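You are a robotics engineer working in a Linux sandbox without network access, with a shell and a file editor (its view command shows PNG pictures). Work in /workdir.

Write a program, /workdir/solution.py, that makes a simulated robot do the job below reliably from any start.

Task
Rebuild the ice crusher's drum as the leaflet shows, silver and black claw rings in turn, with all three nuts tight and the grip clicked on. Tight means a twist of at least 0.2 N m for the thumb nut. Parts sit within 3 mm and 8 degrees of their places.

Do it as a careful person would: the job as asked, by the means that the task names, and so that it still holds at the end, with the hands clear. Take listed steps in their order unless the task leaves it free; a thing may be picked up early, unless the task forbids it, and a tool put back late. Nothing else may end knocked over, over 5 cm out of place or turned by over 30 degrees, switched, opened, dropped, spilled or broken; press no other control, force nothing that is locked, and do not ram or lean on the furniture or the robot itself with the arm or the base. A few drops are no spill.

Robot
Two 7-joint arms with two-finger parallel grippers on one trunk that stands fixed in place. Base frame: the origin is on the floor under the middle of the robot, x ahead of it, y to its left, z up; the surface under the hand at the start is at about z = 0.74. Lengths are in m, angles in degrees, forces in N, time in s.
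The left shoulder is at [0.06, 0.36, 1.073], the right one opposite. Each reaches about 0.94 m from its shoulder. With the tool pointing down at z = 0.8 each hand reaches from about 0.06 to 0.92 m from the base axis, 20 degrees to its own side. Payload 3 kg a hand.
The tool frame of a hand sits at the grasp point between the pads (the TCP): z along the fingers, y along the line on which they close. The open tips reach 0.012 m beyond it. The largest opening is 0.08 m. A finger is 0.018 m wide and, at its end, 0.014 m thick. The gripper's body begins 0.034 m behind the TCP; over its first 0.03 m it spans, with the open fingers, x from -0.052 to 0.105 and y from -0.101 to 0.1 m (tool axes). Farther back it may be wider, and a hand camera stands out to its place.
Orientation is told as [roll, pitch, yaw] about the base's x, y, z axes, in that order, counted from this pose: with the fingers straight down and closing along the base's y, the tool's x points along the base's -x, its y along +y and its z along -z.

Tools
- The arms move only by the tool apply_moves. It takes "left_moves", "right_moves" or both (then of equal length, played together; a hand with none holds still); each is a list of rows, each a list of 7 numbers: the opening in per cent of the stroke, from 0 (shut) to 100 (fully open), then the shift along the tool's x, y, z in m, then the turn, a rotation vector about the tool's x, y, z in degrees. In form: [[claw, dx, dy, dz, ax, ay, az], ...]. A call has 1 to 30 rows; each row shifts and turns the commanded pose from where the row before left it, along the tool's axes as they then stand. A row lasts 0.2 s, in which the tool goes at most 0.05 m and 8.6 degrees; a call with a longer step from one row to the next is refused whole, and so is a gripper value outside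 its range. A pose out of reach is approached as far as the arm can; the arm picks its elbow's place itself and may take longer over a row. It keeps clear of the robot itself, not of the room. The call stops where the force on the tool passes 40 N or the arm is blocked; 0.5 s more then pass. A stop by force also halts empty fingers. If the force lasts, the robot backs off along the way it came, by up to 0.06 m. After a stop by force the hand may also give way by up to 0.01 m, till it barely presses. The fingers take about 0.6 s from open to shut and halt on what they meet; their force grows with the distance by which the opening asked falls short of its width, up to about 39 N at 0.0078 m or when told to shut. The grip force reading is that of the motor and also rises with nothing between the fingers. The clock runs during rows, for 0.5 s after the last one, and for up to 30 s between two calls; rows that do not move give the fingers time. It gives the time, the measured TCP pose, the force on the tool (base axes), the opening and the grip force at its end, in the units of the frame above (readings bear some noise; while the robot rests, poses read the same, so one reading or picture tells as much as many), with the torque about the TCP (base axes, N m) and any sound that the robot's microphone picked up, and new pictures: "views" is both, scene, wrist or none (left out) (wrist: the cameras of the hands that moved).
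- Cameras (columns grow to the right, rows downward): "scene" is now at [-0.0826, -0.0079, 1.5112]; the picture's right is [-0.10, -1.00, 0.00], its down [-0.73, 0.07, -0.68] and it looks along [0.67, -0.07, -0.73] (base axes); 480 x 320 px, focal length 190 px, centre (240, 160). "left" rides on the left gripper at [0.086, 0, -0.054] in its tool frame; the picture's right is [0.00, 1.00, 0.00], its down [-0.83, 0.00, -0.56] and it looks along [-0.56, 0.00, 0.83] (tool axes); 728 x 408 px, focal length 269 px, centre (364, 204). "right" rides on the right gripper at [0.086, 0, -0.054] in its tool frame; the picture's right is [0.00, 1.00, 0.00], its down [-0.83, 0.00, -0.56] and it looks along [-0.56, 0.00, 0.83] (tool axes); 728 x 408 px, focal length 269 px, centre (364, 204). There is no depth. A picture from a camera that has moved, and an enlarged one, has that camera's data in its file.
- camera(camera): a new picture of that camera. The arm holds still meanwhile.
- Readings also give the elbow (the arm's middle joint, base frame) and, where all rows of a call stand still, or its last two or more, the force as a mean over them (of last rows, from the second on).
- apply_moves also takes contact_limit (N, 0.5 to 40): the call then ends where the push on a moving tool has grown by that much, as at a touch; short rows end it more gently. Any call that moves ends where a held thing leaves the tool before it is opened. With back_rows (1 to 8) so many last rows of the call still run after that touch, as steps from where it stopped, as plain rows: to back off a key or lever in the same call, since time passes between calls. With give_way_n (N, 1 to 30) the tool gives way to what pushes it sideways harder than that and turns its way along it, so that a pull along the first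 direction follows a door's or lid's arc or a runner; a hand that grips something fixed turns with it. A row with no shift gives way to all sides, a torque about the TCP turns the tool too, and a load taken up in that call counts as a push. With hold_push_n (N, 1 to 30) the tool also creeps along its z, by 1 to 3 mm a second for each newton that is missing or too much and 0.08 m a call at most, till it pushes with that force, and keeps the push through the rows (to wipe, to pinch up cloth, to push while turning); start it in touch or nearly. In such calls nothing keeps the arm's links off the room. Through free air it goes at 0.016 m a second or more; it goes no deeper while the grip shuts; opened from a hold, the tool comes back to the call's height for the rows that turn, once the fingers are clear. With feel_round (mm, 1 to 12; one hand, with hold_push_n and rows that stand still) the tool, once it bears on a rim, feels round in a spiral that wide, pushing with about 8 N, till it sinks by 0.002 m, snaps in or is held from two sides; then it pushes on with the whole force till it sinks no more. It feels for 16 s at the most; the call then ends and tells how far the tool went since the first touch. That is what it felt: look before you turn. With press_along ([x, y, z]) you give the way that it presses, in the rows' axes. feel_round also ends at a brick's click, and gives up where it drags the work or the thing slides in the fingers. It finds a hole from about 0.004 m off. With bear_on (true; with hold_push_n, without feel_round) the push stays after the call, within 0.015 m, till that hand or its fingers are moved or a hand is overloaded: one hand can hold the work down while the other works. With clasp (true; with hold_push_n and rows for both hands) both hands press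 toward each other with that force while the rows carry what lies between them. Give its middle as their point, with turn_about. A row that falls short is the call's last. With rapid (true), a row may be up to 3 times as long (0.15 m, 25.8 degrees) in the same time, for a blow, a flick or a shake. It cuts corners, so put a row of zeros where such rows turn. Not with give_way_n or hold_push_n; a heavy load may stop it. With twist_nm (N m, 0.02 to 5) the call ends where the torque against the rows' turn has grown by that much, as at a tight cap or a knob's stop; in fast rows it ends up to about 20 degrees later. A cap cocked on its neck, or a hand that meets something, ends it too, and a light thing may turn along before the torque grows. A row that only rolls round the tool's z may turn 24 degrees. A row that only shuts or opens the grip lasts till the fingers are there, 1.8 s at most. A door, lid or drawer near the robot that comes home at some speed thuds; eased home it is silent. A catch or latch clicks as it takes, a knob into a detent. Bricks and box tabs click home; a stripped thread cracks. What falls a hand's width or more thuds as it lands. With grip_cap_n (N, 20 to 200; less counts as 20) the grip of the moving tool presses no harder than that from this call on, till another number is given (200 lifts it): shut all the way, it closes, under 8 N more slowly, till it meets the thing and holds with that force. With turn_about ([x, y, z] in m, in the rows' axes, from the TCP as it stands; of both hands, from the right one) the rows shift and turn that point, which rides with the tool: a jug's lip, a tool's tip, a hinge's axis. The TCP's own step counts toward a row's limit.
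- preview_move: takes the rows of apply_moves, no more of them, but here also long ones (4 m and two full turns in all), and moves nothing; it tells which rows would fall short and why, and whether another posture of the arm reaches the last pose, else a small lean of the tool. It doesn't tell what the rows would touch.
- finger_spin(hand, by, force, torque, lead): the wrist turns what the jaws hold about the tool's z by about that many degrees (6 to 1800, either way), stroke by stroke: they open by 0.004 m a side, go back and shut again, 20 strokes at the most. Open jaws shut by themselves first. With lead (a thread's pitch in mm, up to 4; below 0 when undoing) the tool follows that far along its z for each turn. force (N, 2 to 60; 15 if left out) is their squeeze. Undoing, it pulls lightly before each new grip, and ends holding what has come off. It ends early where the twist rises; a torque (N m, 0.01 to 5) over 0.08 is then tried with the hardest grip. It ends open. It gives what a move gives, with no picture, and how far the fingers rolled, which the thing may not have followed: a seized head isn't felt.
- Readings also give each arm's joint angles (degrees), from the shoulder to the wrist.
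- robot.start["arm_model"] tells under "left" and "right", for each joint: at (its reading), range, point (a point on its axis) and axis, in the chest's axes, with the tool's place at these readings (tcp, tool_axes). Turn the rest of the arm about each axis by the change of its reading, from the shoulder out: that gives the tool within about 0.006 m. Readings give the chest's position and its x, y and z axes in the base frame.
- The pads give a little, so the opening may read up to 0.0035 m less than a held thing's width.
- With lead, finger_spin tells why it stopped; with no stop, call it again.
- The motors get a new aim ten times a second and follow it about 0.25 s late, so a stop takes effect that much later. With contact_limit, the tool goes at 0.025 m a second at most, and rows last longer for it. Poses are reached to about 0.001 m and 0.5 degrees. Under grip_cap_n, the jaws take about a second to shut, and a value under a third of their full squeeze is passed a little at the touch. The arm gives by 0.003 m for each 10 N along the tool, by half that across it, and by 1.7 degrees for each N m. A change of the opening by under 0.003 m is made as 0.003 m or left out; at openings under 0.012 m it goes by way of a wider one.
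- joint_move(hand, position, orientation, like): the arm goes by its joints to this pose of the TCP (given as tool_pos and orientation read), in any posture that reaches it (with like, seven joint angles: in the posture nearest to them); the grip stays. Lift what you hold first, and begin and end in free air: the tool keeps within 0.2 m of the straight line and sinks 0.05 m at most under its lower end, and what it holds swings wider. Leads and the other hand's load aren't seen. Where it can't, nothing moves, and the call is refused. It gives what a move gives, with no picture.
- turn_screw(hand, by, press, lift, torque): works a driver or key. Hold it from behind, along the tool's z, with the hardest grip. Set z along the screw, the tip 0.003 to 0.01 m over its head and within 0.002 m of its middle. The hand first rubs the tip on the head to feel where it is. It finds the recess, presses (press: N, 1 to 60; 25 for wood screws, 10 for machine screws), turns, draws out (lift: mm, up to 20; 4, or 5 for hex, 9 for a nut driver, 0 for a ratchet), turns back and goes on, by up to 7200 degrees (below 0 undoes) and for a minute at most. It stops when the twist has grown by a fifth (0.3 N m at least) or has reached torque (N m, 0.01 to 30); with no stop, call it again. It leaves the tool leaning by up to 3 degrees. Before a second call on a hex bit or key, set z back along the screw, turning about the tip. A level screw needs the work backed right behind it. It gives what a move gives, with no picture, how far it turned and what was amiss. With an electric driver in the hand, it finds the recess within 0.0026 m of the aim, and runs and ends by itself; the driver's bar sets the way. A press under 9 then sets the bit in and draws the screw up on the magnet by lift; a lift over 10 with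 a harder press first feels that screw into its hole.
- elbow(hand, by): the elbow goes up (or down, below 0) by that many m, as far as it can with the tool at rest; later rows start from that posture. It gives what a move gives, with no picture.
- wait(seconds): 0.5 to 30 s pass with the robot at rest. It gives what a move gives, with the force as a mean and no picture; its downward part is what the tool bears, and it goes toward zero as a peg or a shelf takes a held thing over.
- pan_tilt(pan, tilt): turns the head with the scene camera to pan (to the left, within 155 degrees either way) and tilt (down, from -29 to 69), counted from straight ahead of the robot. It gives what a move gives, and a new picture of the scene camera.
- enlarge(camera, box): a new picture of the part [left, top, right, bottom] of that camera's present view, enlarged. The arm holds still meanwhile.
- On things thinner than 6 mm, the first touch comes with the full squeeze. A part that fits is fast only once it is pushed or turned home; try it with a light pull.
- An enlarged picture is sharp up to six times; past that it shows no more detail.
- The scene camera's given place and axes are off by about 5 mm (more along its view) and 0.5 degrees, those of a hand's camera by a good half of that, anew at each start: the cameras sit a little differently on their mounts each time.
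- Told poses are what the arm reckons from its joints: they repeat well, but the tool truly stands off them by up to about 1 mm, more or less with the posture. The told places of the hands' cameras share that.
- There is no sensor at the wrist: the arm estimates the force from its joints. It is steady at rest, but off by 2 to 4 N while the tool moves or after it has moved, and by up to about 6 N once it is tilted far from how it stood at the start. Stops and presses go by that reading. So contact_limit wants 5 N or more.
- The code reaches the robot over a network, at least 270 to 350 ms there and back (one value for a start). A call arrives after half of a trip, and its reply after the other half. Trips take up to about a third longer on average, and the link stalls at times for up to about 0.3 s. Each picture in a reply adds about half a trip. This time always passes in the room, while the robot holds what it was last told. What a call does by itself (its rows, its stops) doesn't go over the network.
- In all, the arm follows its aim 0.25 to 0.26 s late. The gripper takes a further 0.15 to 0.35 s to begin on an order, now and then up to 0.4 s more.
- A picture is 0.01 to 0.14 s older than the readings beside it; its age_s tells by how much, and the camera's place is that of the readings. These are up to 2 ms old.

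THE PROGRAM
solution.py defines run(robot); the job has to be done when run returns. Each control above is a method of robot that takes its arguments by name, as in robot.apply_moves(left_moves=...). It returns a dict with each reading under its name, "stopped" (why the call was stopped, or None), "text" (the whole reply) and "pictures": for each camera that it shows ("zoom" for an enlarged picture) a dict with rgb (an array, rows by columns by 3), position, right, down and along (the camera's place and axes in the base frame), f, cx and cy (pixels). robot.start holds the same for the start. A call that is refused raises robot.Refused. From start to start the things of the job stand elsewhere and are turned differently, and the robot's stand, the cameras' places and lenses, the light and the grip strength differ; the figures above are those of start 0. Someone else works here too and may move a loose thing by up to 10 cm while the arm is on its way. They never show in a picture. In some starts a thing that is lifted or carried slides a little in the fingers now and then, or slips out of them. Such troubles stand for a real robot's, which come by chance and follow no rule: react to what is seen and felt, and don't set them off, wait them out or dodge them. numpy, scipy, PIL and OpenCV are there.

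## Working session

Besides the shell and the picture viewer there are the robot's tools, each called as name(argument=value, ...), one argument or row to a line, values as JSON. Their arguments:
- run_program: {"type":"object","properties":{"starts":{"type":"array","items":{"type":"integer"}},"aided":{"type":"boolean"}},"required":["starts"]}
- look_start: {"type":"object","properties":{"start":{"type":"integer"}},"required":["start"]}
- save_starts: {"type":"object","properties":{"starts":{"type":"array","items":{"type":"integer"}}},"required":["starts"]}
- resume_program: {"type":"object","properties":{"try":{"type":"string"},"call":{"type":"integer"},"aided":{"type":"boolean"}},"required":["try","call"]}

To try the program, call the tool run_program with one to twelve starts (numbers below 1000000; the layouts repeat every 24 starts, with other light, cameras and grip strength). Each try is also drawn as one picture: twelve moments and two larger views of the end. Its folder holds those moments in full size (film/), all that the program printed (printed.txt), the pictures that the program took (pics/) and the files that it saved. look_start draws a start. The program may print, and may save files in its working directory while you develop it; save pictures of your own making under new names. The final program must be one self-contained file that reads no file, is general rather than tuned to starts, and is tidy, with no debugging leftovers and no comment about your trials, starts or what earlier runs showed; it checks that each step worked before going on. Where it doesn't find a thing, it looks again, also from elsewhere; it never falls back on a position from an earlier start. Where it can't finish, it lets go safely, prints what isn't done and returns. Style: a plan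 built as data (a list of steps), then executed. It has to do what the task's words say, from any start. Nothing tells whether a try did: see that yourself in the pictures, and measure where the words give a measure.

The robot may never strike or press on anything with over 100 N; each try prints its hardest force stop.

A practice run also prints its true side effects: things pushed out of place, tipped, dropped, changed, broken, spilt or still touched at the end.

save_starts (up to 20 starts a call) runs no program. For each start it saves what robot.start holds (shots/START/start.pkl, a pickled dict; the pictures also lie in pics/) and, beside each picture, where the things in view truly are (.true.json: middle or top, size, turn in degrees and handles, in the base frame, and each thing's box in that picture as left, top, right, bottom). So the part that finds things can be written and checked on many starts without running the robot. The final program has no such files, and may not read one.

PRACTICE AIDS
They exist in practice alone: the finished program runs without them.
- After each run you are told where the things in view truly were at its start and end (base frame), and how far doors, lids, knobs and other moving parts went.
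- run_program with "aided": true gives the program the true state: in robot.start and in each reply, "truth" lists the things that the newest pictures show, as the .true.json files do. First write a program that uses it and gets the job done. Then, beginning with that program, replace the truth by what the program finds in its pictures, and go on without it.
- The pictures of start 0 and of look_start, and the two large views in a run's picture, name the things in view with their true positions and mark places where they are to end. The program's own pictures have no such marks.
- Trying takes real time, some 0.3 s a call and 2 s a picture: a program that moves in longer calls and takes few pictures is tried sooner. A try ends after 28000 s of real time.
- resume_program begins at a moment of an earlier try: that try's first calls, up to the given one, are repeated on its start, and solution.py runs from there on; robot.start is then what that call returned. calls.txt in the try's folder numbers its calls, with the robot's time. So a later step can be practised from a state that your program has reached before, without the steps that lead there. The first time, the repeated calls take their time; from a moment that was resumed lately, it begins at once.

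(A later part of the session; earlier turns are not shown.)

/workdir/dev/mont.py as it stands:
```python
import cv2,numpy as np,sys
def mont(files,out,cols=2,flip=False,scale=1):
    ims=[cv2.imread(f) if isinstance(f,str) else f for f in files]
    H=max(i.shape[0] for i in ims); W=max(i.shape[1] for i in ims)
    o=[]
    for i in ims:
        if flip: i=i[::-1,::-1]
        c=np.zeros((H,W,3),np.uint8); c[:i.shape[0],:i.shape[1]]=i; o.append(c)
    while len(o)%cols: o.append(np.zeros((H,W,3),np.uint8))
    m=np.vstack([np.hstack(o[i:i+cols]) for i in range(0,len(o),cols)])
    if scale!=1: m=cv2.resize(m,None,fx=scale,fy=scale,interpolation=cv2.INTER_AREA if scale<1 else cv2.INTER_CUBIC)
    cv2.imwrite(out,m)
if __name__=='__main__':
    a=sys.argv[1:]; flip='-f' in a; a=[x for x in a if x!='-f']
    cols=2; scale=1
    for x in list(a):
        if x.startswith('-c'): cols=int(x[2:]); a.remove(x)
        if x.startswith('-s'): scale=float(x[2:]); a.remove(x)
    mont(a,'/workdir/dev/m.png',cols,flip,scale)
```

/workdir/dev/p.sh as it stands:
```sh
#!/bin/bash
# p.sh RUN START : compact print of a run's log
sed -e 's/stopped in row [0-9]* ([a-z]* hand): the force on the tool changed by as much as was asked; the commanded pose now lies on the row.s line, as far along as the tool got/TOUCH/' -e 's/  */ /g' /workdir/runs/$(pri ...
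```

resume_program(
  try="020_start5",
  call=58,
  aided=true,
)

```text
start 5: the program ran to its end; ended at 223 s after 49 calls; force stops 0; side effects: none; picture: runs/022_start5/film.png
truly, at the start (base frame, m): silver claw ring middle [0.508, 0.395, 0.756], turned -160.0 degrees; comb piece middle [0.562, -0.159, 0.759], turned -87.0 degrees; black claw ring middle [0.668, 0.255, 0.759], turned -73.0 degrees; comb piece middle [0.53, -0.233, 0.759], turned 56.0 degrees; silver claw ring middle [0.77, 0.355, 0.759], turned -56.0 degrees; comb piece middle [0.677, -0.247, 0.759], turned -92.0 degrees; black claw ring middle [0.578, 0.237, 0.759], turned 178.0 degrees; comb piece middle [0.49, -0.059, 0.747], turned 12.0 degrees; silver claw ring middle [0.77, 0.255, 0.759], turned -22.0 degrees; comb piece middle [0.772, -0.159, 0.759], turned -86.0 degrees; black claw ring middle [0.668, 0.355, 0.759], turned -5.0 degrees; comb piece middle [0.774, -0.231, 0.759], turned -93.0 degrees; top plate middle [0.763, -0.079, 0.757], turned -90.0 degrees; brass bush middle [0.488, -0.15, 0.751], turned 49.0 degrees; crank arm middle [0.523, 0.153, 0.767], turned -166.0 degrees; thumb nut middle [0.526, 0.061, 0.758], turned 18.0 degrees
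truly, at the end (base frame, m): silver claw ring middle [0.508, 0.395, 0.756], turned -160.0 degrees; comb piece middle [0.562, -0.159, 0.759], turned -87.0 degrees; black claw ring middle [0.668, 0.255, 0.759], turned -73.0 degrees; comb piece middle [0.53, -0.233, 0.759], turned 56.0 degrees; silver claw ring middle [0.77, 0.355, 0.759], turned -56.0 degrees; comb piece middle [0.679, -0.232, 0.759], turned -93.0 degrees; black claw ring middle [0.578, 0.237, 0.759], turned 178.0 degrees; comb piece middle [0.49, -0.059, 0.747], turned 12.0 degrees; silver claw ring middle [0.708, 0.065, 0.773], turned -90.0 degrees; comb piece middle [0.772, -0.159, 0.759], turned -86.0 degrees; black claw ring middle [0.668, 0.355, 0.759], turned -5.0 degrees; comb piece middle [0.774, -0.231, 0.759], turned -93.0 degrees; top plate middle [0.763, -0.078, 0.757], turned -90.0 degrees; brass bush middle [0.488, -0.15, 0.751], turned 49.0 degrees; crank arm middle [0.523, 0.153, 0.767], turned -166.0 degrees; thumb nut middle [0.571, 0.007, 0.758], turned 23.0 degrees
256.61  752.53   -0.17    0.11  -92.28] 
   ! short r 128s [ 680.5 -253.4  790.5   -1.9   -0.1   10.2] goal [ 676.97 -253.64  781.65    0.      0.     10.  ] [ 15.3  38.3  -5.5 108.2   2.7  33.7  -1.3] 
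   push 6 {} [ 680.5 -253.4  790.5] -> [ 675.9 -254.7  794.8] [1.2 0.8 7.1] 
pressed 130.6 [ 675.9 -254.7  794.8    0.9    0.2   10.1] F [1.2 0.8 7.1] T [-0.42, 0.04, 0.19] w 0.0 29.9 []
   push 6 {} [ 675.9 -254.7  794.8] -> [ 655.5 -254.2  795.3] [2.6 2.1 6.9] 
dragged 135.5 [ 655.5 -254.2  795.3    1.1    0.3   10.1] F [2.6 2.1 6.9] T [-0.7, 0.14, 0.27] w 0.0 29.7 []
DRAG comb 6 [-20.   0.   0.] moved [-0.23  0.15  0.39] turn 0 0.77
  inspect 0.89 [ 676.77 -256.36  752.5    -0.14    0.12  -92.26] 
   push 12 {} [ 676.7 -253.5  782. ] -> [ 676.9 -253.6  778.4] [-5.2 -1.5 12.7] 
pressed 149.3 [ 676.9 -253.6  778.4    0.     0.    10.1] F [-5.2 -1.5 12.7] T [0.1, 0.01, 0.15] w 0.0 33.2 []
   push 12 {} [ 676.9 -253.6  778.4] -> [ 678.7 -237.6  778.4] [ 1.1 -8.1 11.6] 
dragged 154.1 [ 678.7 -237.6  778.4   -0.2    0.    10. ] F [ 1.1 -8.1 11.6] T [-0.02, 0.05, 0.21] w 0.0 33.4 []
DRAG comb 12 [ 0. 20.  0.] moved [ 1.9  14.35  0.13] turn 0 0.76
  inspect 0.14 [525.52  67.45 752.65   0.07   0.01 -21.77] 
TROUBLE the nut is not where it was seen
  inspect 0.69 [770.22 183.8  761.79 -90.35 -22.54 146.77] 
   push 6 {} [759.1 166.9 788.7] -> [759.4 166.6 785.6] [0.1 0.7 6.7] 
pressed 178.6 [759.4 166.6 785.6  -0.1  -0.1  89.8] F [0.1 0.7 6.7] T [-0.23, -0.02, 0.11] w 0.0 32.0 []
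   push 6 {} [759.4 166.6 785.6] -> [770.5 179.7 785.6] [-4.9 -4.   5.4] 
dragged 183.5 [770.5 179.7 785.6   0.    0.3  89.7] F [-4.9 -4.   5.4] T [-0.3, -0.1, 0.29] w 0.0 32.5 []
DRAG grip 6 [11.59 16.3  -0.  ] moved [ 7.34 10.86 -0.33] turn 11 0.63
  inspect 0.65 [777.71 194.71 762.   -90.34 -35.87 146.71] 
   push 6 {} [766.3 177.9 787.8] -> [766.7 178.  785.5] [-2.4  2.3  5.7] 
pressed 196.4 [766.7 178.  785.5  -0.1   0.   89.9] F [-2.4  2.3  5.7] T [-0.15, -0.16, 0.18] w 0.0 30.6 []
   push 6 {} [766.7 178.  785.5] -> [751.1 188.1 786.1] [-0.9 -1.2  4.7] 
dragged 201.3 [751.1 188.1 786.1  -0.3   0.1  89.8] F [-0.9 -1.2  4.7] T [-0.07, -0.17, 0.23] w 0.0 30.5 []
DRAG grip 6 [-16.3   11.59  -0.  ] moved [-4.56  3.47 -0.65] turn 11 0.60
axis -123.9059775619631 spin 101.09402243803686
skew 214.6 [762.2 181.4 765.6   0.1   0.3 101.2] F [-0.1 -0.4  0.8] T [0.08, 0.08, 0.26] w 20.7 42.9 []
up 216.1 [762.7 181.5 815.5  -0.1  -0.1 101.2] F [-0.7 -0.9  0.2] T [0.13, 0.16, 0.13] w 20.7 43.2 []
```

```bash
cd /workdir && dev/p.sh 22 5 200 | grep -v "^ push"; python3 dev/mont.py -c3 -s0.7 runs/022_start5/*after* runs/022_start5/*skew*
```

```text
 inspect 0.86 [ 676.82 -256.61 752.53 -0.17 0.11 -92.28] 
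 ! short r 128s [ 680.5 -253.4 790.5 -1.9 -0.1 10.2] goal [ 676.97 -253.64 781.65 0. 0. 10. ] [ 15.3 38.3 -5.5 108.2 2.7 33.7 -1.3] 
pressed 130.6 [ 675.9 -254.7 794.8 0.9 0.2 10.1] F [1.2 0.8 7.1] T [-0.42, 0.04, 0.19] w 0.0 29.9 []
dragged 135.5 [ 655.5 -254.2 795.3 1.1 0.3 10.1] F [2.6 2.1 6.9] T [-0.7, 0.14, 0.27] w 0.0 29.7 []
DRAG comb 6 [-20. 0. 0.] moved [-0.23 0.15 0.39] turn 0 0.77
 inspect 0.89 [ 676.77 -256.36 752.5 -0.14 0.12 -92.26] 
pressed 149.3 [ 676.9 -253.6 778.4 0. 0. 10.1] F [-5.2 -1.5 12.7] T [0.1, 0.01, 0.15] w 0.0 33.2 []
dragged 154.1 [ 678.7 -237.6 778.4 -0.2 0. 10. ] F [ 1.1 -8.1 11.6] T [-0.02, 0.05, 0.21] w 0.0 33.4 []
DRAG comb 12 [ 0. 20. 0.] moved [ 1.9 14.35 0.13] turn 0 0.76
 inspect 0.14 [525.52 67.45 752.65 0.07 0.01 -21.77] 
TROUBLE the nut is not where it was seen
 inspect 0.69 [770.22 183.8 761.79 -90.35 -22.54 146.77] 
pressed 178.6 [759.4 166.6 785.6 -0.1 -0.1 89.8] F [0.1 0.7 6.7] T [-0.23, -0.02, 0.11] w 0.0 32.0 []
dragged 183.5 [770.5 179.7 785.6 0. 0.3 89.7] F [-4.9 -4. 5.4] T [-0.3, -0.1, 0.29] w 0.0 32.5 []
DRAG grip 6 [11.59 16.3 -0. ] moved [ 7.34 10.86 -0.33] turn 11 0.63
 inspect 0.65 [777.71 194.71 762. -90.34 -35.87 146.71] 
pressed 196.4 [766.7 178. 785.5 -0.1 0. 89.9] F [-2.4 2.3 5.7] T [-0.15, -0.16, 0.18] w 0.0 30.6 []
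dragged 201.3 [751.1 188.1 786.1 -0.3 0.1 89.8] F [-0.9 -1.2 4.7] T [-0.07, -0.17, 0.23] w 0.0 30.5 []
DRAG grip 6 [-16.3 11.59 -0. ] moved [-4.56 3.47 -0.65] turn 11 0.60
axis -123.9059775619631 spin 101.09402243803686
skew 214.6 [762.2 181.4 765.6 0.1 0.3 101.2] F [-0.1 -0.4 0.8] T [0.08, 0.08, 0.26] w 20.7 42.9 []
up 216.1 [762.7 181.5 815.5 -0.1 -0.1 101.2] F [-0.7 -0.9 0.2] T [0.13, 0.16, 0.13] w 20.7 43.2 []
```

```bash
cd /workdir && wc -l src/*.py && cat src/a_geom.py src/b_vision.py
```

```text
  209 src/a_geom.py
  170 src/b_vision.py
   69 src/c_parts.py
   51 src/c_parts_dev.py
  229 src/d_hand.py
  281 src/e_find.py
   58 src/f_grasp.py
  519 src/g_job.py
   12 src/h_run.py
 1598 total
import heapq
import re
from functools import cached_property
from typing import NamedTuple

import cv2
import numpy as np
from scipy.spatial import cKDTree
from scipy.spatial.transform import Rotation

MM = 0.001
SHARP = np.cos(np.radians(22))
UP = np.array([0.0, 0.0, 1.0])


# ---------------------------------------------------------------- poses

def unit(v):
    v = np.asarray(v, float)
    return v / np.maximum(np.linalg.norm(v, axis=-1, keepdims=True), 1e-12)


def pose(rot=None, at=(0, 0, 0)):
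    T = np.eye(4)
    if rot is not None:
        T[:3, :3] = rot
    T[:3, 3] = at
    return T


def shift(x=0.0, y=0.0, z=0.0):
    return pose(at=(x, y, z))


def turn(axis, degrees):
    return pose(Rotation.from_euler(axis, degrees, degrees=True).as_matrix())


def inv(T):
    return pose(T[:3, :3].T, -T[:3, :3].T @ T[:3, 3])


def put(T, points):
    return np.asarray(points, float) @ T[:3, :3].T + T[:3, 3]


def rotvec(R):
    return Rotation.from_matrix(R[:3, :3]).as_rotvec()


def nudged(T, step):
    """T shifted by step[:3] and turned by step[3:] about its own origin, in the outer axes."""
    return pose(Rotation.from_rotvec(step[3:6]).as_matrix() @ T[:3, :3], T[:3, 3] + step[:3])


def gap(T, S):
    """The step that takes S to T."""
    return np.r_[T[:3, 3] - S[:3, 3], rotvec(T[:3, :3] @ S[:3, :3].T)]


def apart(T, S):
    """Distance in m and angle in degrees between two poses."""
    step = gap(T, S)
    return np.linalg.norm(step[:3]), np.degrees(np.linalg.norm(step[3:]))


def angle(a, b):
    return np.degrees(np.arccos(np.clip(unit(a) @ unit(b), -1, 1)))


def heading(v):
    return np.degrees(np.arctan2(v[1], v[0]))


def wrap(degrees, period=360.0):
    return (degrees + period / 2) % period - period / 2


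def scattered(points, count):
    """Indices of so many points, spread as far apart as can be."""
    chosen, distance = [], np.linalg.norm(points - points.mean(0), axis=1)
    for _ in range(count):
        chosen.append(distance.argmax())
        distance = np.minimum(distance, np.linalg.norm(points - points[chosen[-1]], axis=1))
    return np.array(chosen)


def spread(shift_mm, tilt, spin=None, rise_mm=None):
    """Standard deviations of a pose, from mm and degrees."""
    rise_mm = shift_mm if rise_mm is None else rise_mm
    spin = tilt if spin is None else spin
    return np.r_[np.array([shift_mm, shift_mm, rise_mm]) * MM, np.radians([tilt, tilt, spin])]


# ---------------------------------------------------------------- shapes (drawn in mm)

def ngon(radius, sides=40, phase=0.0, at=(0, 0)):
    a = np.radians(phase + np.arange(sides) * 360.0 / sides)
    return np.c_[np.cos(a), np.sin(a)] * radius + at


def rounded(corners):
    """Outline through corners (x, y, radius), counter-clockwise."""
    corners, points = np.array(corners, float), []
    for before, here, after in zip(np.roll(corners, 1, 0), corners, np.roll(corners, -1, 0)):
        a, b, radius = unit(before[:2] - here[:2]), unit(after[:2] - here[:2]), here[2]
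        if radius == 0:
            points.append(here[:2])
            continue
        half = np.arccos(a @ b) / 2
        centre = here[:2] + unit(a + b) * radius / np.sin(half)
        first, last = (heading(here[:2] + d * radius / np.tan(half) - centre) for d in (a, b))
        arc = np.radians(first + np.linspace(0, 1, 8) * wrap(last - first))
        points += list(centre + radius * np.c_[np.cos(arc), np.sin(arc)])
    return np.array(points)


def box(x0, x1, y0, y1, radius=0):
    return rounded([(x1, y0, radius), (x1, y1, radius), (x0, y1, radius), (x0, y0, radius)])


def prism(outline, z0, z1):
    return [(z0, np.array(outline, float)), (z1, np.array(outline, float))]


def lathe(profile, sides=40, phase=0.0, at=(0, 0)):
    return [(z, ngon(radius, sides, phase, at)) for z, radius in profile]


class Shape:
    """A rigid part: lofted solids less lofted holes. It knows its edges and what it fills."""

    def __init__(self, solids, holes=(), cell=0.4, spacing=0.8, blank=()):
        self.cell = cell * MM
        corners = np.vstack([np.c_[o, np.full(len(o), z)] for s in [*solids, *blank] for z, o in s]) * MM
        self.low, self.high = corners.min(0), corners.max(0)
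        self.middle = (self.low + self.high) / 2
        self.radius = np.linalg.norm(corners - self.middle, axis=1).max()
        self.origin = self.low - 2 * self.cell
        self.grid = np.zeros(np.ceil((self.high - self.origin) / self.cell).astype(int)[::-1] + 3, np.uint8)
        for lofts, value in ((solids, 1), (blank, 1), (holes, 0)):
            for loft in lofts:
                self._paint(loft, value)
        rows = np.vstack([self._edges(s, 1, spacing) for s in solids] + [self._edges(h, -1, spacing) for h in holes])
        points, normals = rows[:, :3] * MM, rows[:, 6:12].reshape(-1, 2, 3)
        outside = ~self.fills(points + unit(normals.sum(1)) * 1.8 * self.cell)
        rows = rows[outside]
        self.points, self.tangents = rows[:, :3] * MM, rows[:, 3:6]
        self.sides = rows[:, 6:12].reshape(-1, 2, 3)
        self.sharp = (self.sides[:, 0] * self.sides[:, 1]).sum(1) < SHARP
        self.core = self.grid
        for axis in range(3):
            self.core = self.core & np.roll(self.core, 1, axis) & np.roll(self.core, -1, axis)
        stride = max(1, round(2.0 / cell))
        self.bulk = np.argwhere(self.core[::stride, ::stride, ::stride])[:, ::-1] * stride * self.cell + self.origin

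    def _paint(self, loft, value):
        for k in range(len(self.grid)):
            z = (self.origin[2] + k * self.cell) / MM
            for (z0, a), (z1, b) in zip(loft, loft[1:]):
                if z0 <= z <= z1 and z1 > z0:
                    outline = ((a + (b - a) * (z - z0) / (z1 - z0)) * MM - self.origin[:2]) / self.cell
                    cv2.fillPoly(self.grid[k], [np.round(outline * 16).astype(np.int32)], value, shift=4)

    @staticmethod
    def _edges(loft, sign, spacing):
        """Rows of point, tangent and the normals of the two faces that meet there."""
        levels = np.array([np.c_[o, np.full(len(o), z)] for z, o in loft])
        ahead = np.roll(levels, -1, 1)
        faces = sign * unit(np.cross(ahead[:-1] - levels[:-1], levels[1:] - levels[:-1]))
        cap = np.broadcast_to(UP, levels[:1].shape)
        bands = np.concatenate([-cap, faces, cap])
        starts, ends, left, right = (np.vstack([a.reshape(-1, 3), b.reshape(-1, 3)]) for a, b in (
            (levels, levels[:-1]), (ahead, levels[1:]), (bands[:-1], faces), (bands[1:], np.roll(faces, 1, 1))))
        counts = np.maximum(1, np.round(np.linalg.norm(ends - starts, axis=1) / spacing)).astype(int)
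        edge = np.repeat(np.arange(len(counts)), counts)
        along = np.concatenate([(np.arange(n) + 0.5) / n for n in counts])[:, None]
        run = (ends - starts)[edge]
        rows = np.c_[starts[edge] + along * run, unit(run), left[edge], right[edge]]
        return rows if sign > 0 else rows[(left * right).sum(1)[edge] < SHARP]

    def corners(self, margin):
        return np.stack(np.meshgrid(*zip(self.low - margin, self.high + margin)), -1).reshape(-1, 3)

    def fills(self, points, grid=None):
        grid = self.grid if grid is None else grid
        index = np.rint((points - self.origin) / self.cell).astype(np.int32)
        index = np.clip(index, 0, np.array(grid.shape[::-1]) - 1)
        return grid[index[..., 2], index[..., 1], index[..., 0]] > 0

    def hides(self, points, eye):
        """Which of the points this shape hides from the eye; all in its own frame."""
        rays = unit(eye - points)
        safe = np.where(np.abs(rays) < 1e-9, 1e-9, rays)
        a, b = (self.low - points) / safe, (self.high - points) / safe
        near, far = np.maximum(np.minimum(a, b).max(1), self.cell), np.maximum(a, b).min(1)
        hidden, hit = np.zeros(len(points), bool), far > near
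        if hit.any():
            steps = int(min(110, (far - near)[hit].max() / self.cell / 1.5 + 2))
            depth = near[hit, None] + (far - near)[hit, None] * np.linspace(0, 1, steps)
            hidden[hit] = self.fills(points[hit, None] + rays[hit, None] * depth[..., None], self.core).any(1)
        return hidden

    def outline(self, eye):
        """Indices of the edge points that show from the eye."""
        facing = (self.sides * unit(eye - self.points)[:, None]).sum(2)
        front = facing > 0
        shown = np.flatnonzero((front[:, 0] != front[:, 1]) | (self.sharp & front.all(1)))
        return shown[~self.hides(self.points[shown] + unit(self.sides[shown].sum(1)) * self.cell / 2, eye)]


# ---------------------------------------------------------------- pictures and edge fitting

def sample(image, pixels):
    flat = pixels.reshape(len(pixels), -1, 2).astype(np.float32)
    values = cv2.remap(image, flat, None, cv2.INTER_LINEAR, borderMode=cv2.BORDER_REPLICATE)
    return values.reshape(*pixels.shape[:-1], -1)


def edge_field(image, blur):
    """Cosine and sine of twice the edges' normal direction, of length 1 on a clear edge and 0 on none."""
    dx, dy = (cv2.Sobel(image, cv2.CV_32F, *order, scale=1 / 8) for order in ((1, 0), (0, 1)))
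    power = cv2.GaussianBlur((dx * dx + dy * dy).sum(2), (0, 0), 1.0)
    field = np.dstack([(dx * dx - dy * dy).sum(2), 2 * (dx * dy).sum(2)]) / (power + 12)[..., None]
    return cv2.GaussianBlur(field, (0, 0), blur)


class View:
    """A picture with its camera's pose, and the known things (shape, pose) that may block it."""

    def __init__(self, picture, mount=np.eye(4), blocks=()):
        axes = np.stack([picture["right"], picture["down"], picture["along"]], 1)
        self.told = pose(Rotation.from_matrix(axes).as_matrix(), picture["position"])
        self.camera = self.told @ mount
        self.f, self.centre = picture["f"], np.array([picture["cx"], picture["cy"]]) - 0.5
        self.rgb = np.ascontiguousarray(picture["rgb"])
        self.size = np.array(self.rgb.shape[1::-1])
        self.blocks = list(blocks)
        self.tones = np.sqrt(self.rgb.astype(np.float32) + 8) * 16
        self.blurred, self.grains = {}, {}

    @property
    def eye(self):
        return self.camera[:3, 3]

    @cached_property
    def colours(self):
        """log2 of red to green, blue to green, and green, counted from the colour of the blue mat."""
        rgb = self.rgb.astype(np.float32) + 2
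        red, green, blue = rgb.transpose(2, 0, 1)
        bluish = rgb[(blue > 1.15 * red) & (blue > green) & (green > 1.05 * red) & (green > 50)]
        tones = np.log2(rgb / np.median(bluish if len(bluish) > 2000 else rgb.reshape(-1, 3), axis=0))
        return (tones[..., [0, 2, 1]] - tones[..., 1:2] * [1, 1, 0]).astype(np.float32)

    def project(self, points):
        local = put(inv(self.camera), points)
        return local[..., :2] / np.maximum(local[..., 2:], 1e-3) * self.f + self.centre

    def within(self, pixels, margin=3):
        return ((pixels >= margin) & (pixels < self.size - margin)).all(-1)

    def blocked(self, points, blocks=()):
        hidden = np.zeros(len(points), bool)
        for shape, T in [*self.blocks, *blocks]:
            back = inv(T)
            hidden |= shape.hides(put(back, points), put(back, self.eye))
        return hidden

    def smooth(self, blur):
        if blur not in self.blurred:
            self.blurred[blur] = cv2.GaussianBlur(self.tones, (0, 0), blur)
        return self.blurred[blur]

    def grain(self, blur):
        if blur not in self.grains:
            self.grains[blur] = edge_field(self.smooth(0.7), blur)
        return self.grains[blur]


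class Edges:
    """The edge points of a posed shape in one view, each with the picture's edges found across it."""

    def __init__(self, shape, T, view, reach, blocks=(), most=500):
        index = shape.outline(put(inv(T), view.eye))
        self.whole = max(len(index), 1)
        index = index[view.within(view.project(put(T, shape.points[index])))]
        stride = max(1.0, len(index) / most)
        index = index[np.arange(0, len(index) - 0.5, stride).astype(int)]
        index = index[~view.blocked(put(T, shape.points[index]), blocks)]
        points, tangents = put(T, shape.points[index]), shape.tangents[index] @ T[:3, :3].T
        pixels = view.project(points)
        run = (view.project(points + tangents * 0.1 * MM) - pixels) / (0.1 * MM)
        self.scale = view.f / np.linalg.norm(put(T, shape.middle) - view.eye)
        keep = np.linalg.norm(run, axis=1) > 0.25 * self.scale
        self.view, self.index, self.points = view, index[keep], shape.points[index[keep]]
        self.seen = len(self.index) * stride / self.whole
        self.pixels, along = pixels[keep], unit(run[keep])
        self.normals = along[:, ::-1] * [1, -1]
        self.found = self._search(along, max(reach * self.scale, 2.0)) if keep.any() else np.zeros((0, 1))

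    def _search(self, along, reach):
        step = max(0.5, reach / 20)
        across = np.arange(-np.ceil(reach / step) - 3, np.ceil(reach / step) + 3.5) * step
        lengthwise = np.array([-1.0, -0.5, 0.0, 0.5, 1.0]) * np.clip(0.5 * MM * self.scale, 1.0, 4.0)
        spots = (self.pixels[:, None, None] + self.normals[:, None, None] * across[None, :, None, None]
                 + along[:, None, None] * lengthwise[None, None, :, None])
        strips = sample(self.view.smooth(0.7 if step < 0.9 else 1.3), spots)
        lines = strips.mean(2)
        slope = np.linalg.norm(lines[:, 2:] - lines[:, :-2], axis=2) / (2 * step)
        askew = np.linalg.norm(strips[:, 1:-1, 3:].mean(2) - strips[:, 1:-1, :2].mean(2), axis=2) / (1.5 * lengthwise[-1])
        a, b, c = slope[:, :-2], slope[:, 1:-1], slope[:, 2:]
        width = 2 * int(3 / step) + 1
        nearby = cv2.dilate(b, np.ones((1, width), np.uint8))
        peak = (b >= a) & (b > c) & (b > 1.6) & (b > 0.5 * nearby) & (b > 1.5 * askew[:, 1:-1])
        where = across[2:-2] + step * 0.5 * (a - c) / np.minimum(a - 2 * b + c, -1e-6)
        order = np.argsort(-np.where(peak, b, 0), axis=1)[:, :4]
        take = lambda values: np.take_along_axis(values, order, 1)
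        self.strength = take(b)
        return np.where(take(peak), take(where), 1e4)

    def misses(self, T):
        """Distance (px) to the nearest edge found, its weight, and its derivative by the pose."""
        view, points = self.view, put(T, self.points)
        local = put(inv(view.camera), points)
        depth = np.maximum(local[:, 2:], 1e-3)
        moved = ((local[:, :2] / depth * view.f + view.centre - self.pixels) * self.normals).sum(1)
        misses = self.found - moved[:, None]
        rows, best = np.arange(len(points)), np.abs(misses).argmin(1)
        slope = np.c_[self.normals, -(self.normals * local[:, :2] / depth).sum(1)] * view.f / depth
        slope = slope @ view.camera[:3, :3].T
        weight = np.clip(self.strength[rows, best] / 6.0, 0.2, 1.0) if len(rows) else np.zeros(0)
        return misses[rows, best], weight, np.c_[slope, np.cross(points - T[:3, 3], slope)]


def aligned(shape, T, views, ranges, blocks=(), step=1.0):
    """T shifted, by up to the ranges (mm) along the outer axes, to where the views show its edges best."""
    axes = [np.linspace(-r, r, 2 * int(np.ceil(r / step)) + 1) for r in ranges]
    shifts = np.stack(np.meshgrid(*axes), -1).reshape(-1, 3) * MM
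    merit = -0.02 * ((shifts / (np.array(ranges) * MM + 1e-9)) ** 2).sum(1)
    for view in views:
        edges = Edges(shape, T, view, 0, blocks, 90)
        if len(edges.pixels):
            middle = put(T, shape.middle)
            moves = view.project(middle + shifts) - view.project(middle)
            field = sample(view.grain(max(0.5, round(step * MM * edges.scale) / 2)), edges.pixels[:, None] + moves)
            nx, ny = edges.normals.T[..., None]
            merit += (field[..., 0] * (nx * nx - ny * ny) + field[..., 1] * 2 * nx * ny).mean(0) / len(views)
    return shift(*shifts[merit.argmax()]) @ T


class Fit:
    """A shape's pose fitted to views.

    score is the share of its shown edges that the pictures bear out, with the weakest direction counting half.
    """

    def __init__(self, shape, start, views, doubt, reaches=(3.0, 1.5, 0.7, 0.4), blocks=(), prior=None, most=500):
        self.shape, self.pose, self.views = shape, start.copy(), views
        prior = start if prior is None else prior
        pull = np.diag(1 / np.asarray(doubt) ** 2) if np.ndim(doubt) == 1 else np.linalg.inv(doubt)
        self.information = pull
        for reach in reaches:
            self.edges = [Edges(shape, self.pose, view, reach * MM, blocks, most) for view in views]
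            for shrink in (1.0, 0.8, 0.6, 0.5, 0.4):
                matrix, push = pull.copy(), pull @ gap(prior, self.pose)
                for edges in self.edges:
                    miss, weight, slope = edges.misses(self.pose)
                    band = max(reach * MM * edges.scale * shrink, 1.2)
                    weight = weight * np.clip(1 - (miss / band) ** 2, 0, 1) ** 2 / (band * 0.6) ** 2
                    weight *= min(1.0, 150 / max(len(miss), 1))
                    matrix += slope.T @ (slope * weight[:, None])
                    push += slope.T @ (weight * miss)
                self.pose = nudged(self.pose, np.linalg.solve(matrix, push))
                self.information = matrix
        hits = np.concatenate([np.abs(e.misses(self.pose)[0]) < max(1.0, 0.22 * MM * e.scale) for e in self.edges])
        across = (np.vstack([e.normals for e in self.edges]) @ ngon(1, 16)[:8].T) ** 4
        shares = across[hits].sum(0) / np.maximum(across.sum(0), 6)
        self.score = (shares.mean() + shares.min()) / 2
        self.seen = max(e.seen for e in self.edges)
```

```bash
cd /workdir && cat src/c_parts.py src/d_hand.py
```

```text
# ---------------------------------------------------------------- the parts

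def ring_shape(phase):
    claw = np.array([(6.25, 11.45), (7.95, 19.6), (3.1, 29.0), (-8.25, 33.2), (-5.2, 24.6), (-5.85, 10.8)])
    star = np.vstack([claw @ turn("z", phase + a)[:2, :2].T for a in range(0, 360, 60)])
    return Shape([prism(star, 0, 5), lathe([(5, 13.05), (13.4, 13.05), (14, 12.45)])],
                 [lathe([(0, 9.4), (0.8, 8.5), (14, 8.5)], 6, 30)])


def rod_holes(x, top):
    return [lathe([(0, 5.4), (0.8, 4.6), (top, 4.6)], at=(x, y)) for y in (-30, 30)]


def comb_shape():
    tooth = rounded([(-8, 15.8, 0), (-30.7, 4, 1), (-30.7, -3.9, 1), (-8, -9.7, 0)])
    return Shape([prism(box(-8, 8, -38, 38, 6.1), 0, 14), prism(tooth, 6.9, 11.6)], rod_holes(0, 14))


def plate_shape():
    half = [(56, 39, 6.2), (38, 39, 4.2), (38, 20, 4.2), (-20, 20, 10)]
    outline = rounded(half + [(x, -y, r) for x, y, r in half[::-1]])
    return Shape([prism(outline, 0, 10)], rod_holes(47, 10) + [lathe([(0, 10.3), (10, 10.3)])])


def bush_shape():
    return Shape([lathe([(-9, 9), (-8, 10), (0, 10)]), lathe([(0, 14), (13, 14)])],
                 [lathe([(-9, 7.3), (-8.1, 6.4), (13, 6.4)])])


def nut_shape():
    return Shape([lathe([(0, 12.6), (1.1, 13.7), (10.9, 13.7), (12, 12.6)])], [lathe([(0, 4.35), (12, 4.35)])])


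def crank_shape():
    arm = rounded([(-9, 7.2, 0), (-89.6, 8.9, 8.1), (-89.6, -8.9, 8.1), (-9, -7.2, 0)])
    return Shape([prism(arm, 0, 9), lathe([(0, 12), (18, 12)]), lathe([(9, 4), (27.3, 4), (29.7, 2.5)], at=(-80, 0))],
                 [lathe([(0, 6.37), (18, 6.37)], 4, 45)])


def grip_shape():
    return Shape([lathe([(0, 9), (4, 11), (34, 11), (40, 8)])], [lathe([(0, 5.3), (1, 4.3), (22, 4.3)])])


def base_shape():
    rods = [lathe([(0, 4), (103.8, 4), (105.5, 3)], at=(47, y)) for y in (-30, 30)]
    shaft = [lathe([(0, 8.1), (82, 8.1), (84, 6.65)], 6, 30), lathe([(84, 6), (106.8, 6), (107.8, 5)]),
             lathe([(107.8, 5.87), (125.4, 5.87)], 4, 45), lathe([(125.4, 4), (135.8, 4), (137.5, 3)])]
    return Shape([prism(box(-54.8, 69.7, -49.6, 49.6, 1.5), -14, 0), *rods, *shaft], cell=0.6)


def pads_shape(opening):
    """Both finger ends, drawn with z along the closing line."""
    side = rounded([(8.8, -12, 4.6), (8.8, 5.45, 0), (-8.8, 5.45, 0), (-8.8, -12, 4.6)])
    slab = lambda outline, a, b: [prism(outline, *np.sort(sign * (opening / MM / 2 + np.array([a, b])))) for sign in (1, -1)]
    return Shape(slab(side, 0, 9.5) + slab(side, 9.5, 14.3), blank=slab(box(-10, 10, 5.2, 8), 8.5, 16))


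def finger_shape(pad):
    """The finger on the tool's +y side, from its pad's face; with pad False, only what lies behind the pad."""
    stem = [(-36, box(-11, 11, 14, 26.5)), (-21, box(-11, 11, 14, 26.5)), (-5, box(-9.5, 9.5, 7.5, 15))]
    end = [(-6, box(-9.4, 9.4, -0.5, 15)), (9, box(-9.4, 9.4, -0.5, 15)), (12.6, box(-7, 7, -0.5, 15))]
    return Shape([stem, end] if pad else [stem], cell=0.5, spacing=50)


FINGER, FINGER_STEM = finger_shape(True), finger_shape(False)
PADS_IN_TOOL = pose([[1, 0, 0], [0, 0, 1], [0, -1, 0]])
BASE = base_shape()


# ---------------------------------------------------------------- a hand

DOWN = pose(np.diag([-1.0, 1.0, -1.0]))
CAMERA_IN_TOOL = pose(Rotation.from_matrix([[0, -0.8268, -0.5625], [1, 0, 0], [0, -0.5625, 0.8268]]).as_matrix(),
                      (0.086, 0, -0.054))
STROKE = 0.08


class Trouble(Exception):
    """A step did not go as it should."""


def upright(at, spin=0.0, lean=(0, 0, 0)):
    """A tool pose: pointing down, spun about the vertical, then leaned by a rotation vector (degrees)."""
    return pose(Rotation.from_rotvec(lean, degrees=True).as_matrix(), at) @ turn("z", spin) @ DOWN


def spin_and_lean(T):
    axis = np.cross(-UP, T[:3, 2])
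    lean = unit(axis) * angle(-UP, T[:3, 2])
    level = Rotation.from_rotvec(-lean, degrees=True).as_matrix() @ T[:3, :3]
    return heading(-level[:, 0]), lean


BODY = np.array([(-22, 22, -101, 101, -64, -34), (-32, 32, -104, 104, -130, -64), (-53, -22, -16, 16, -90, -44),
                 (22, 69, -22, 22, -110, -50), (69, 105, -22, 22, -110, -36), (-50, 50, -50, 50, -230, -110)]) * MM
FINGER_BOXES = np.array([(-9, 9, 0, 14.5, -6, 9), (-6, 6, 0, 14.5, 9, 12), (-10, 10, 7, 21, -14, -5),
                         (-11, 11, 10, 27, -36, -14)]) * MM


def hand_boxes(opening):
    """The hand as boxes in its tool frame, each a lower and an upper corner."""
    finger = FINGER_BOXES + np.array([0, 0, 1, 1, 0, 0]) * opening / 2
    boxes = np.vstack([BODY, finger, finger[:, [0, 1, 3, 2, 4, 5]] * (1, 1, -1, -1, 1, 1)])
    return boxes[:, ::2], boxes[:, 1::2]


def clearance(tool, opening, points, sweep=0.0):
    """How far the points keep from a hand that has come so far along its axis; below 0 inside it."""
    low, high = hand_boxes(opening)
    low = low - (0, 0, sweep)
    local = put(inv(tool), points)
    local = local[(np.abs(local - (0.026, 0, -0.1)) < (0.11, 0.135, 0.14 + sweep)).all(1)]
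    if not len(local):
        return 0.03
    beyond = np.maximum(low - local[:, None], local[:, None] - high)
    return min(0.03, (np.linalg.norm(np.maximum(beyond, 0), axis=2) + np.minimum(beyond.max(2), 0)).min())


def hand_points(opening):
    """Points on the faces of the gripper, in its tool frame."""
    faces = []
    for low, high in zip(*hand_boxes(opening)):
        spacing = 4 * MM if low[2] > -0.04 else 8 * MM
        axes = [np.linspace(a, b, int((b - a) / spacing) + 2) for a, b in zip(low, high)]
        grid = np.stack(np.meshgrid(*axes), -1).reshape(-1, 3)
        faces.append(grid[((grid == low) | (grid == high)).any(1) & (grid[:, 2] > -0.13)])
    return np.vstack(faces)


class Hand:
    """One arm with its gripper and camera."""

    def __init__(self, robot, side):
        self.robot, self.side = robot, side
        self.sign = 1 if side == "left" else -1
        self.shoulder = np.array(robot.start["chest position"]) + robot.start["arm_model"][side]["point"][0]
        self.rest, self.mount, self.clicked = upright((0.40, 0.42 * self.sign, 1.03)), np.eye(4), False
        self.read(robot.start)
        self.aim, self.opening = self.pose.copy(), STROKE
        picture = robot.start["pictures"][side]
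        self.lens = {name: picture[name] for name in ("f", "cx", "cy")}
        self.frame = np.array(picture["rgb"].shape[1::-1])

    def read(self, reply):
        value = lambda name: reply[f"{self.side}_{name}"]
        self.reply = reply
        self.pose = pose(Rotation.from_euler("xyz", value("orientation"), degrees=True).as_matrix(),
                         value("tool_pos")) @ DOWN
        self.width, self.force = value("grip_width"), np.array(value("ft_force"))
        self.joints = np.array(value("joint angles"))
        self.clicked |= bool(re.search(r"heard:.*(snap|click)", reply["text"]))
        return reply

    @property
    def holding(self):
        return self.opening == 0 and self.width > 4 * MM

    @property
    def parked(self):
        return apart(self.aim, self.rest)[0] < 0.02

    def unwound(self, T, bias=0.0):
        """T's spin, counted so that the wrist reaches it without passing its stop."""
        middle = heading(T[:3, 3] - self.shoulder) - 45 * self.sign + bias
        return middle + wrap(spin_and_lean(T)[0] - middle)

    def strain(self, T):
        """How near the wrist's stop this pose is: 0 in mid range, 1 at the stop."""
        return abs(self.unwound(T) - heading(T[:3, 3] - self.shoulder) + 45 * self.sign) / 164

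    def effort(self, T):
        """How hard this pose is on the arm: near the wrist's stop, or pointing back or upward."""
        outward, level = unit((T[:3, 3] - self.shoulder) * (1, 1, 0)), T[:3, 2] * (1, 1, 0)
        return self.strain(T) ** 2 + (np.linalg.norm(level) - level @ outward) / 2 + 2 * max(0.0, T[2, 2])

    def path(self, goals, step, turn_step):
        """Poses from the present aim through the goals, with lean and spin changing evenly."""
        poses, spin = [self.aim], self.unwound(self.aim, self.sign * (self.joints[6] + 45) / 2)
        for goal in goals:
            distance, degrees = apart(poses[-1], goal)
            first = np.r_[poses[-1][:3, 3], spin, spin_and_lean(poses[-1])[1]]
            spin = self.unwound(goal) if degrees > 30 else spin + wrap(spin_and_lean(goal)[0] - spin)
            change = np.r_[goal[:3, 3], spin, spin_and_lean(goal)[1]] - first
            swing = abs(change[3]) + np.linalg.norm(change[4:])
            for t in np.linspace(0, 1, int(np.ceil(max(distance / step, swing / turn_step) - 1e-6)) + 1)[1:]:
                now = first + t * change
                poses.append(upright(now[:3], now[3], now[4:]))
        return poses

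    def rows(self, goals, step, turn_step):
        poses = self.path(goals, step, turn_step)
        changes = [inv(a) @ b for a, b in zip(poses, poses[1:])] or [np.eye(4)]
        return np.array([[100 * self.opening / STROKE, *T[:3, 3], *np.degrees(rotvec(T))] for T in changes]).tolist()

    def still(self, count):
        return [[100 * self.opening / STROKE] + [0.0] * 6] * count

    def reaches(self, *goals):
        """Whether the arm can follow this path from where it stands."""
        try:
            reply = self.robot.preview_move(**{self.side + "_moves": self.rows(goals, 0.3, 45)[:30]})
        except self.robot.Refused:
            return False
        return "every row is in reach" in reply["text"]

    def send(self, rows, **options):
        for first in range(0, len(rows), 30):
            reply = self.read(self.robot.apply_moves(**{self.side + "_moves": rows[first:first + 30]}, **options))
            if reply["stopped"]:
                break
        return reply["stopped"]

    def move(self, *goals, opening=None, step=0.04, settle=0, **options):
        """Go through the goals; returns why the move was stopped, or None."""
        if opening is not None:
            self.opening = float(np.clip(opening, 0, STROKE))
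        for leg in [goals] if options else [goals, goals[-1:]]:
            stopped = self.send(self.rows(leg, step, 8.0) + self.still(settle), **options)
            distance, degrees = apart(self.pose, goals[-1])
            if not stopped and distance < 2.5 * MM and degrees < 2:
                self.aim = nudged(goals[-1], 0.25 * gap(self.pose, goals[-1]))
                return None
            self.aim = self.pose.copy()
            if stopped:
                return stopped
        return "it fell short"

    def push(self, newtons, *goals, **options):
        """Press straight down with this force, for a moment or while going slowly through the goals."""
        self.send(self.rows(goals, 1 * MM, 1.0) if goals else self.still(8), hold_push_n=newtons,
                  press_along=(-UP @ self.pose[:3, :3]).tolist(), **options)
        self.aim = self.pose.copy()

    def spin(self, degrees, pitch, torque):
        """Turn the nut between the fingers along its thread.

        Returns the twist that ended it (0 for none) and how far the fingers rolled without the nut sinking."""
        height = self.pose[2, 3]
        reply = self.read(self.robot.finger_spin(hand=self.side, by=degrees, force=40, torque=torque,
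                                                 lead=float(np.copysign(pitch / MM, degrees))))
        self.aim = self.pose.copy()
        self.opening = 0.0 if reply[self.side + "_finger_force"] > 10 else min(self.width, STROKE)
        stopped = reply["stopped"] or ""
        slip = re.search(r"at about ([0-9.]+) N m", stopped)
        if stopped and not slip and "twist" not in stopped and degrees > 0:
            raise Trouble(stopped)
        rolled = re.search(r"fingers rolled: -?([0-9.]+)", reply["text"])
        idle = (float(rolled[1]) if rolled else 0.0) - (height - self.pose[2, 3]) / pitch * 360
        return float(slip[1]) if slip else torque if stopped else 0.0, idle

    def lift_elbow(self):
        """Turning the wrist swings the elbow aside bit by bit, till the shoulder would meet its stop."""
        if abs(self.joints[2]) > 25 and angle(self.pose[:3, 2], -UP) < 50:
            self.read(self.robot.elbow(hand=self.side, by=0.25))

    def jaws(self, opening):
        self.opening = float(np.clip(opening, 0, STROKE))
        self.send(self.still(1))
        return self.width

    def fingers(self, finger=FINGER, tool=None):
        tool = self.pose if tool is None else tool
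        return [(finger, tool @ turn("z", a) @ shift(y=self.width / 2)) for a in (0, 180)]

    def look(self, points=None, blocks=(), zoom=6.0):
        """A picture from the hand's camera, enlarged as far as it still holds the points."""
        if points is None:
            picture = self.robot.camera(camera=self.side)["pictures"][self.side]
        else:
            local = put(inv(self.pose @ CAMERA_IN_TOOL @ self.mount), points)
            pixels = local[:, :2] / np.maximum(local[:, 2:], 0.02) * self.lens["f"] + (self.lens["cx"], self.lens["cy"])
            low, high = np.clip(pixels.min(0), 0, self.frame), np.clip(pixels.max(0), 0, self.frame)
            half = self.frame / 2 * np.clip(((high - low) / self.frame).max(), 1 / zoom, 1)
            centre = np.clip((low + high) / 2, half, self.frame - half)
            corners = [int(round(v)) for v in (*(centre - half), *(centre + half))]
            picture = self.robot.enlarge(camera=self.side, box=corners)["pictures"]["zoom"]
        view = View(picture, self.mount)
        view.tool = view.told @ inv(CAMERA_IN_TOOL)
        view.blocks = [*blocks, *self.fingers(tool=view.tool)]
        return view

    def look_at(self, shape, T, margin, blocks=()):
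        return self.look(put(T, shape.corners(margin)), blocks)

    def calibrate(self):
        """Find how the camera truly sits on the hand from a picture of the finger ends; tells whether that worked."""
        pads = pads_shape(self.jaws(0.036))
        self.mount = np.eye(4)
        view = self.look_at(pads, self.pose @ PADS_IN_TOOL, 10 * MM)
        view.camera, view.blocks = CAMERA_IN_TOOL, self.fingers(FINGER_STEM, np.eye(4))
        starts = [aligned(pads, shift(*CAMERA_IN_TOOL[:3, 2] * depth) @ PADS_IN_TOOL, [view], (12, 10, 0), step=0.5)
                  for depth in np.arange(-15, 16, 2.5) * MM]
        fit = max((Fit(pads, start, [view], spread(4, 0.3), (1.5, 0.7, 0.4), prior=PADS_IN_TOOL, most=300)
                   for start in starts), key=lambda f: f.score)
        self.mount = inv(CAMERA_IN_TOOL) @ PADS_IN_TOOL @ inv(fit.pose) @ CAMERA_IN_TOOL
        return fit.score > 0.55
```

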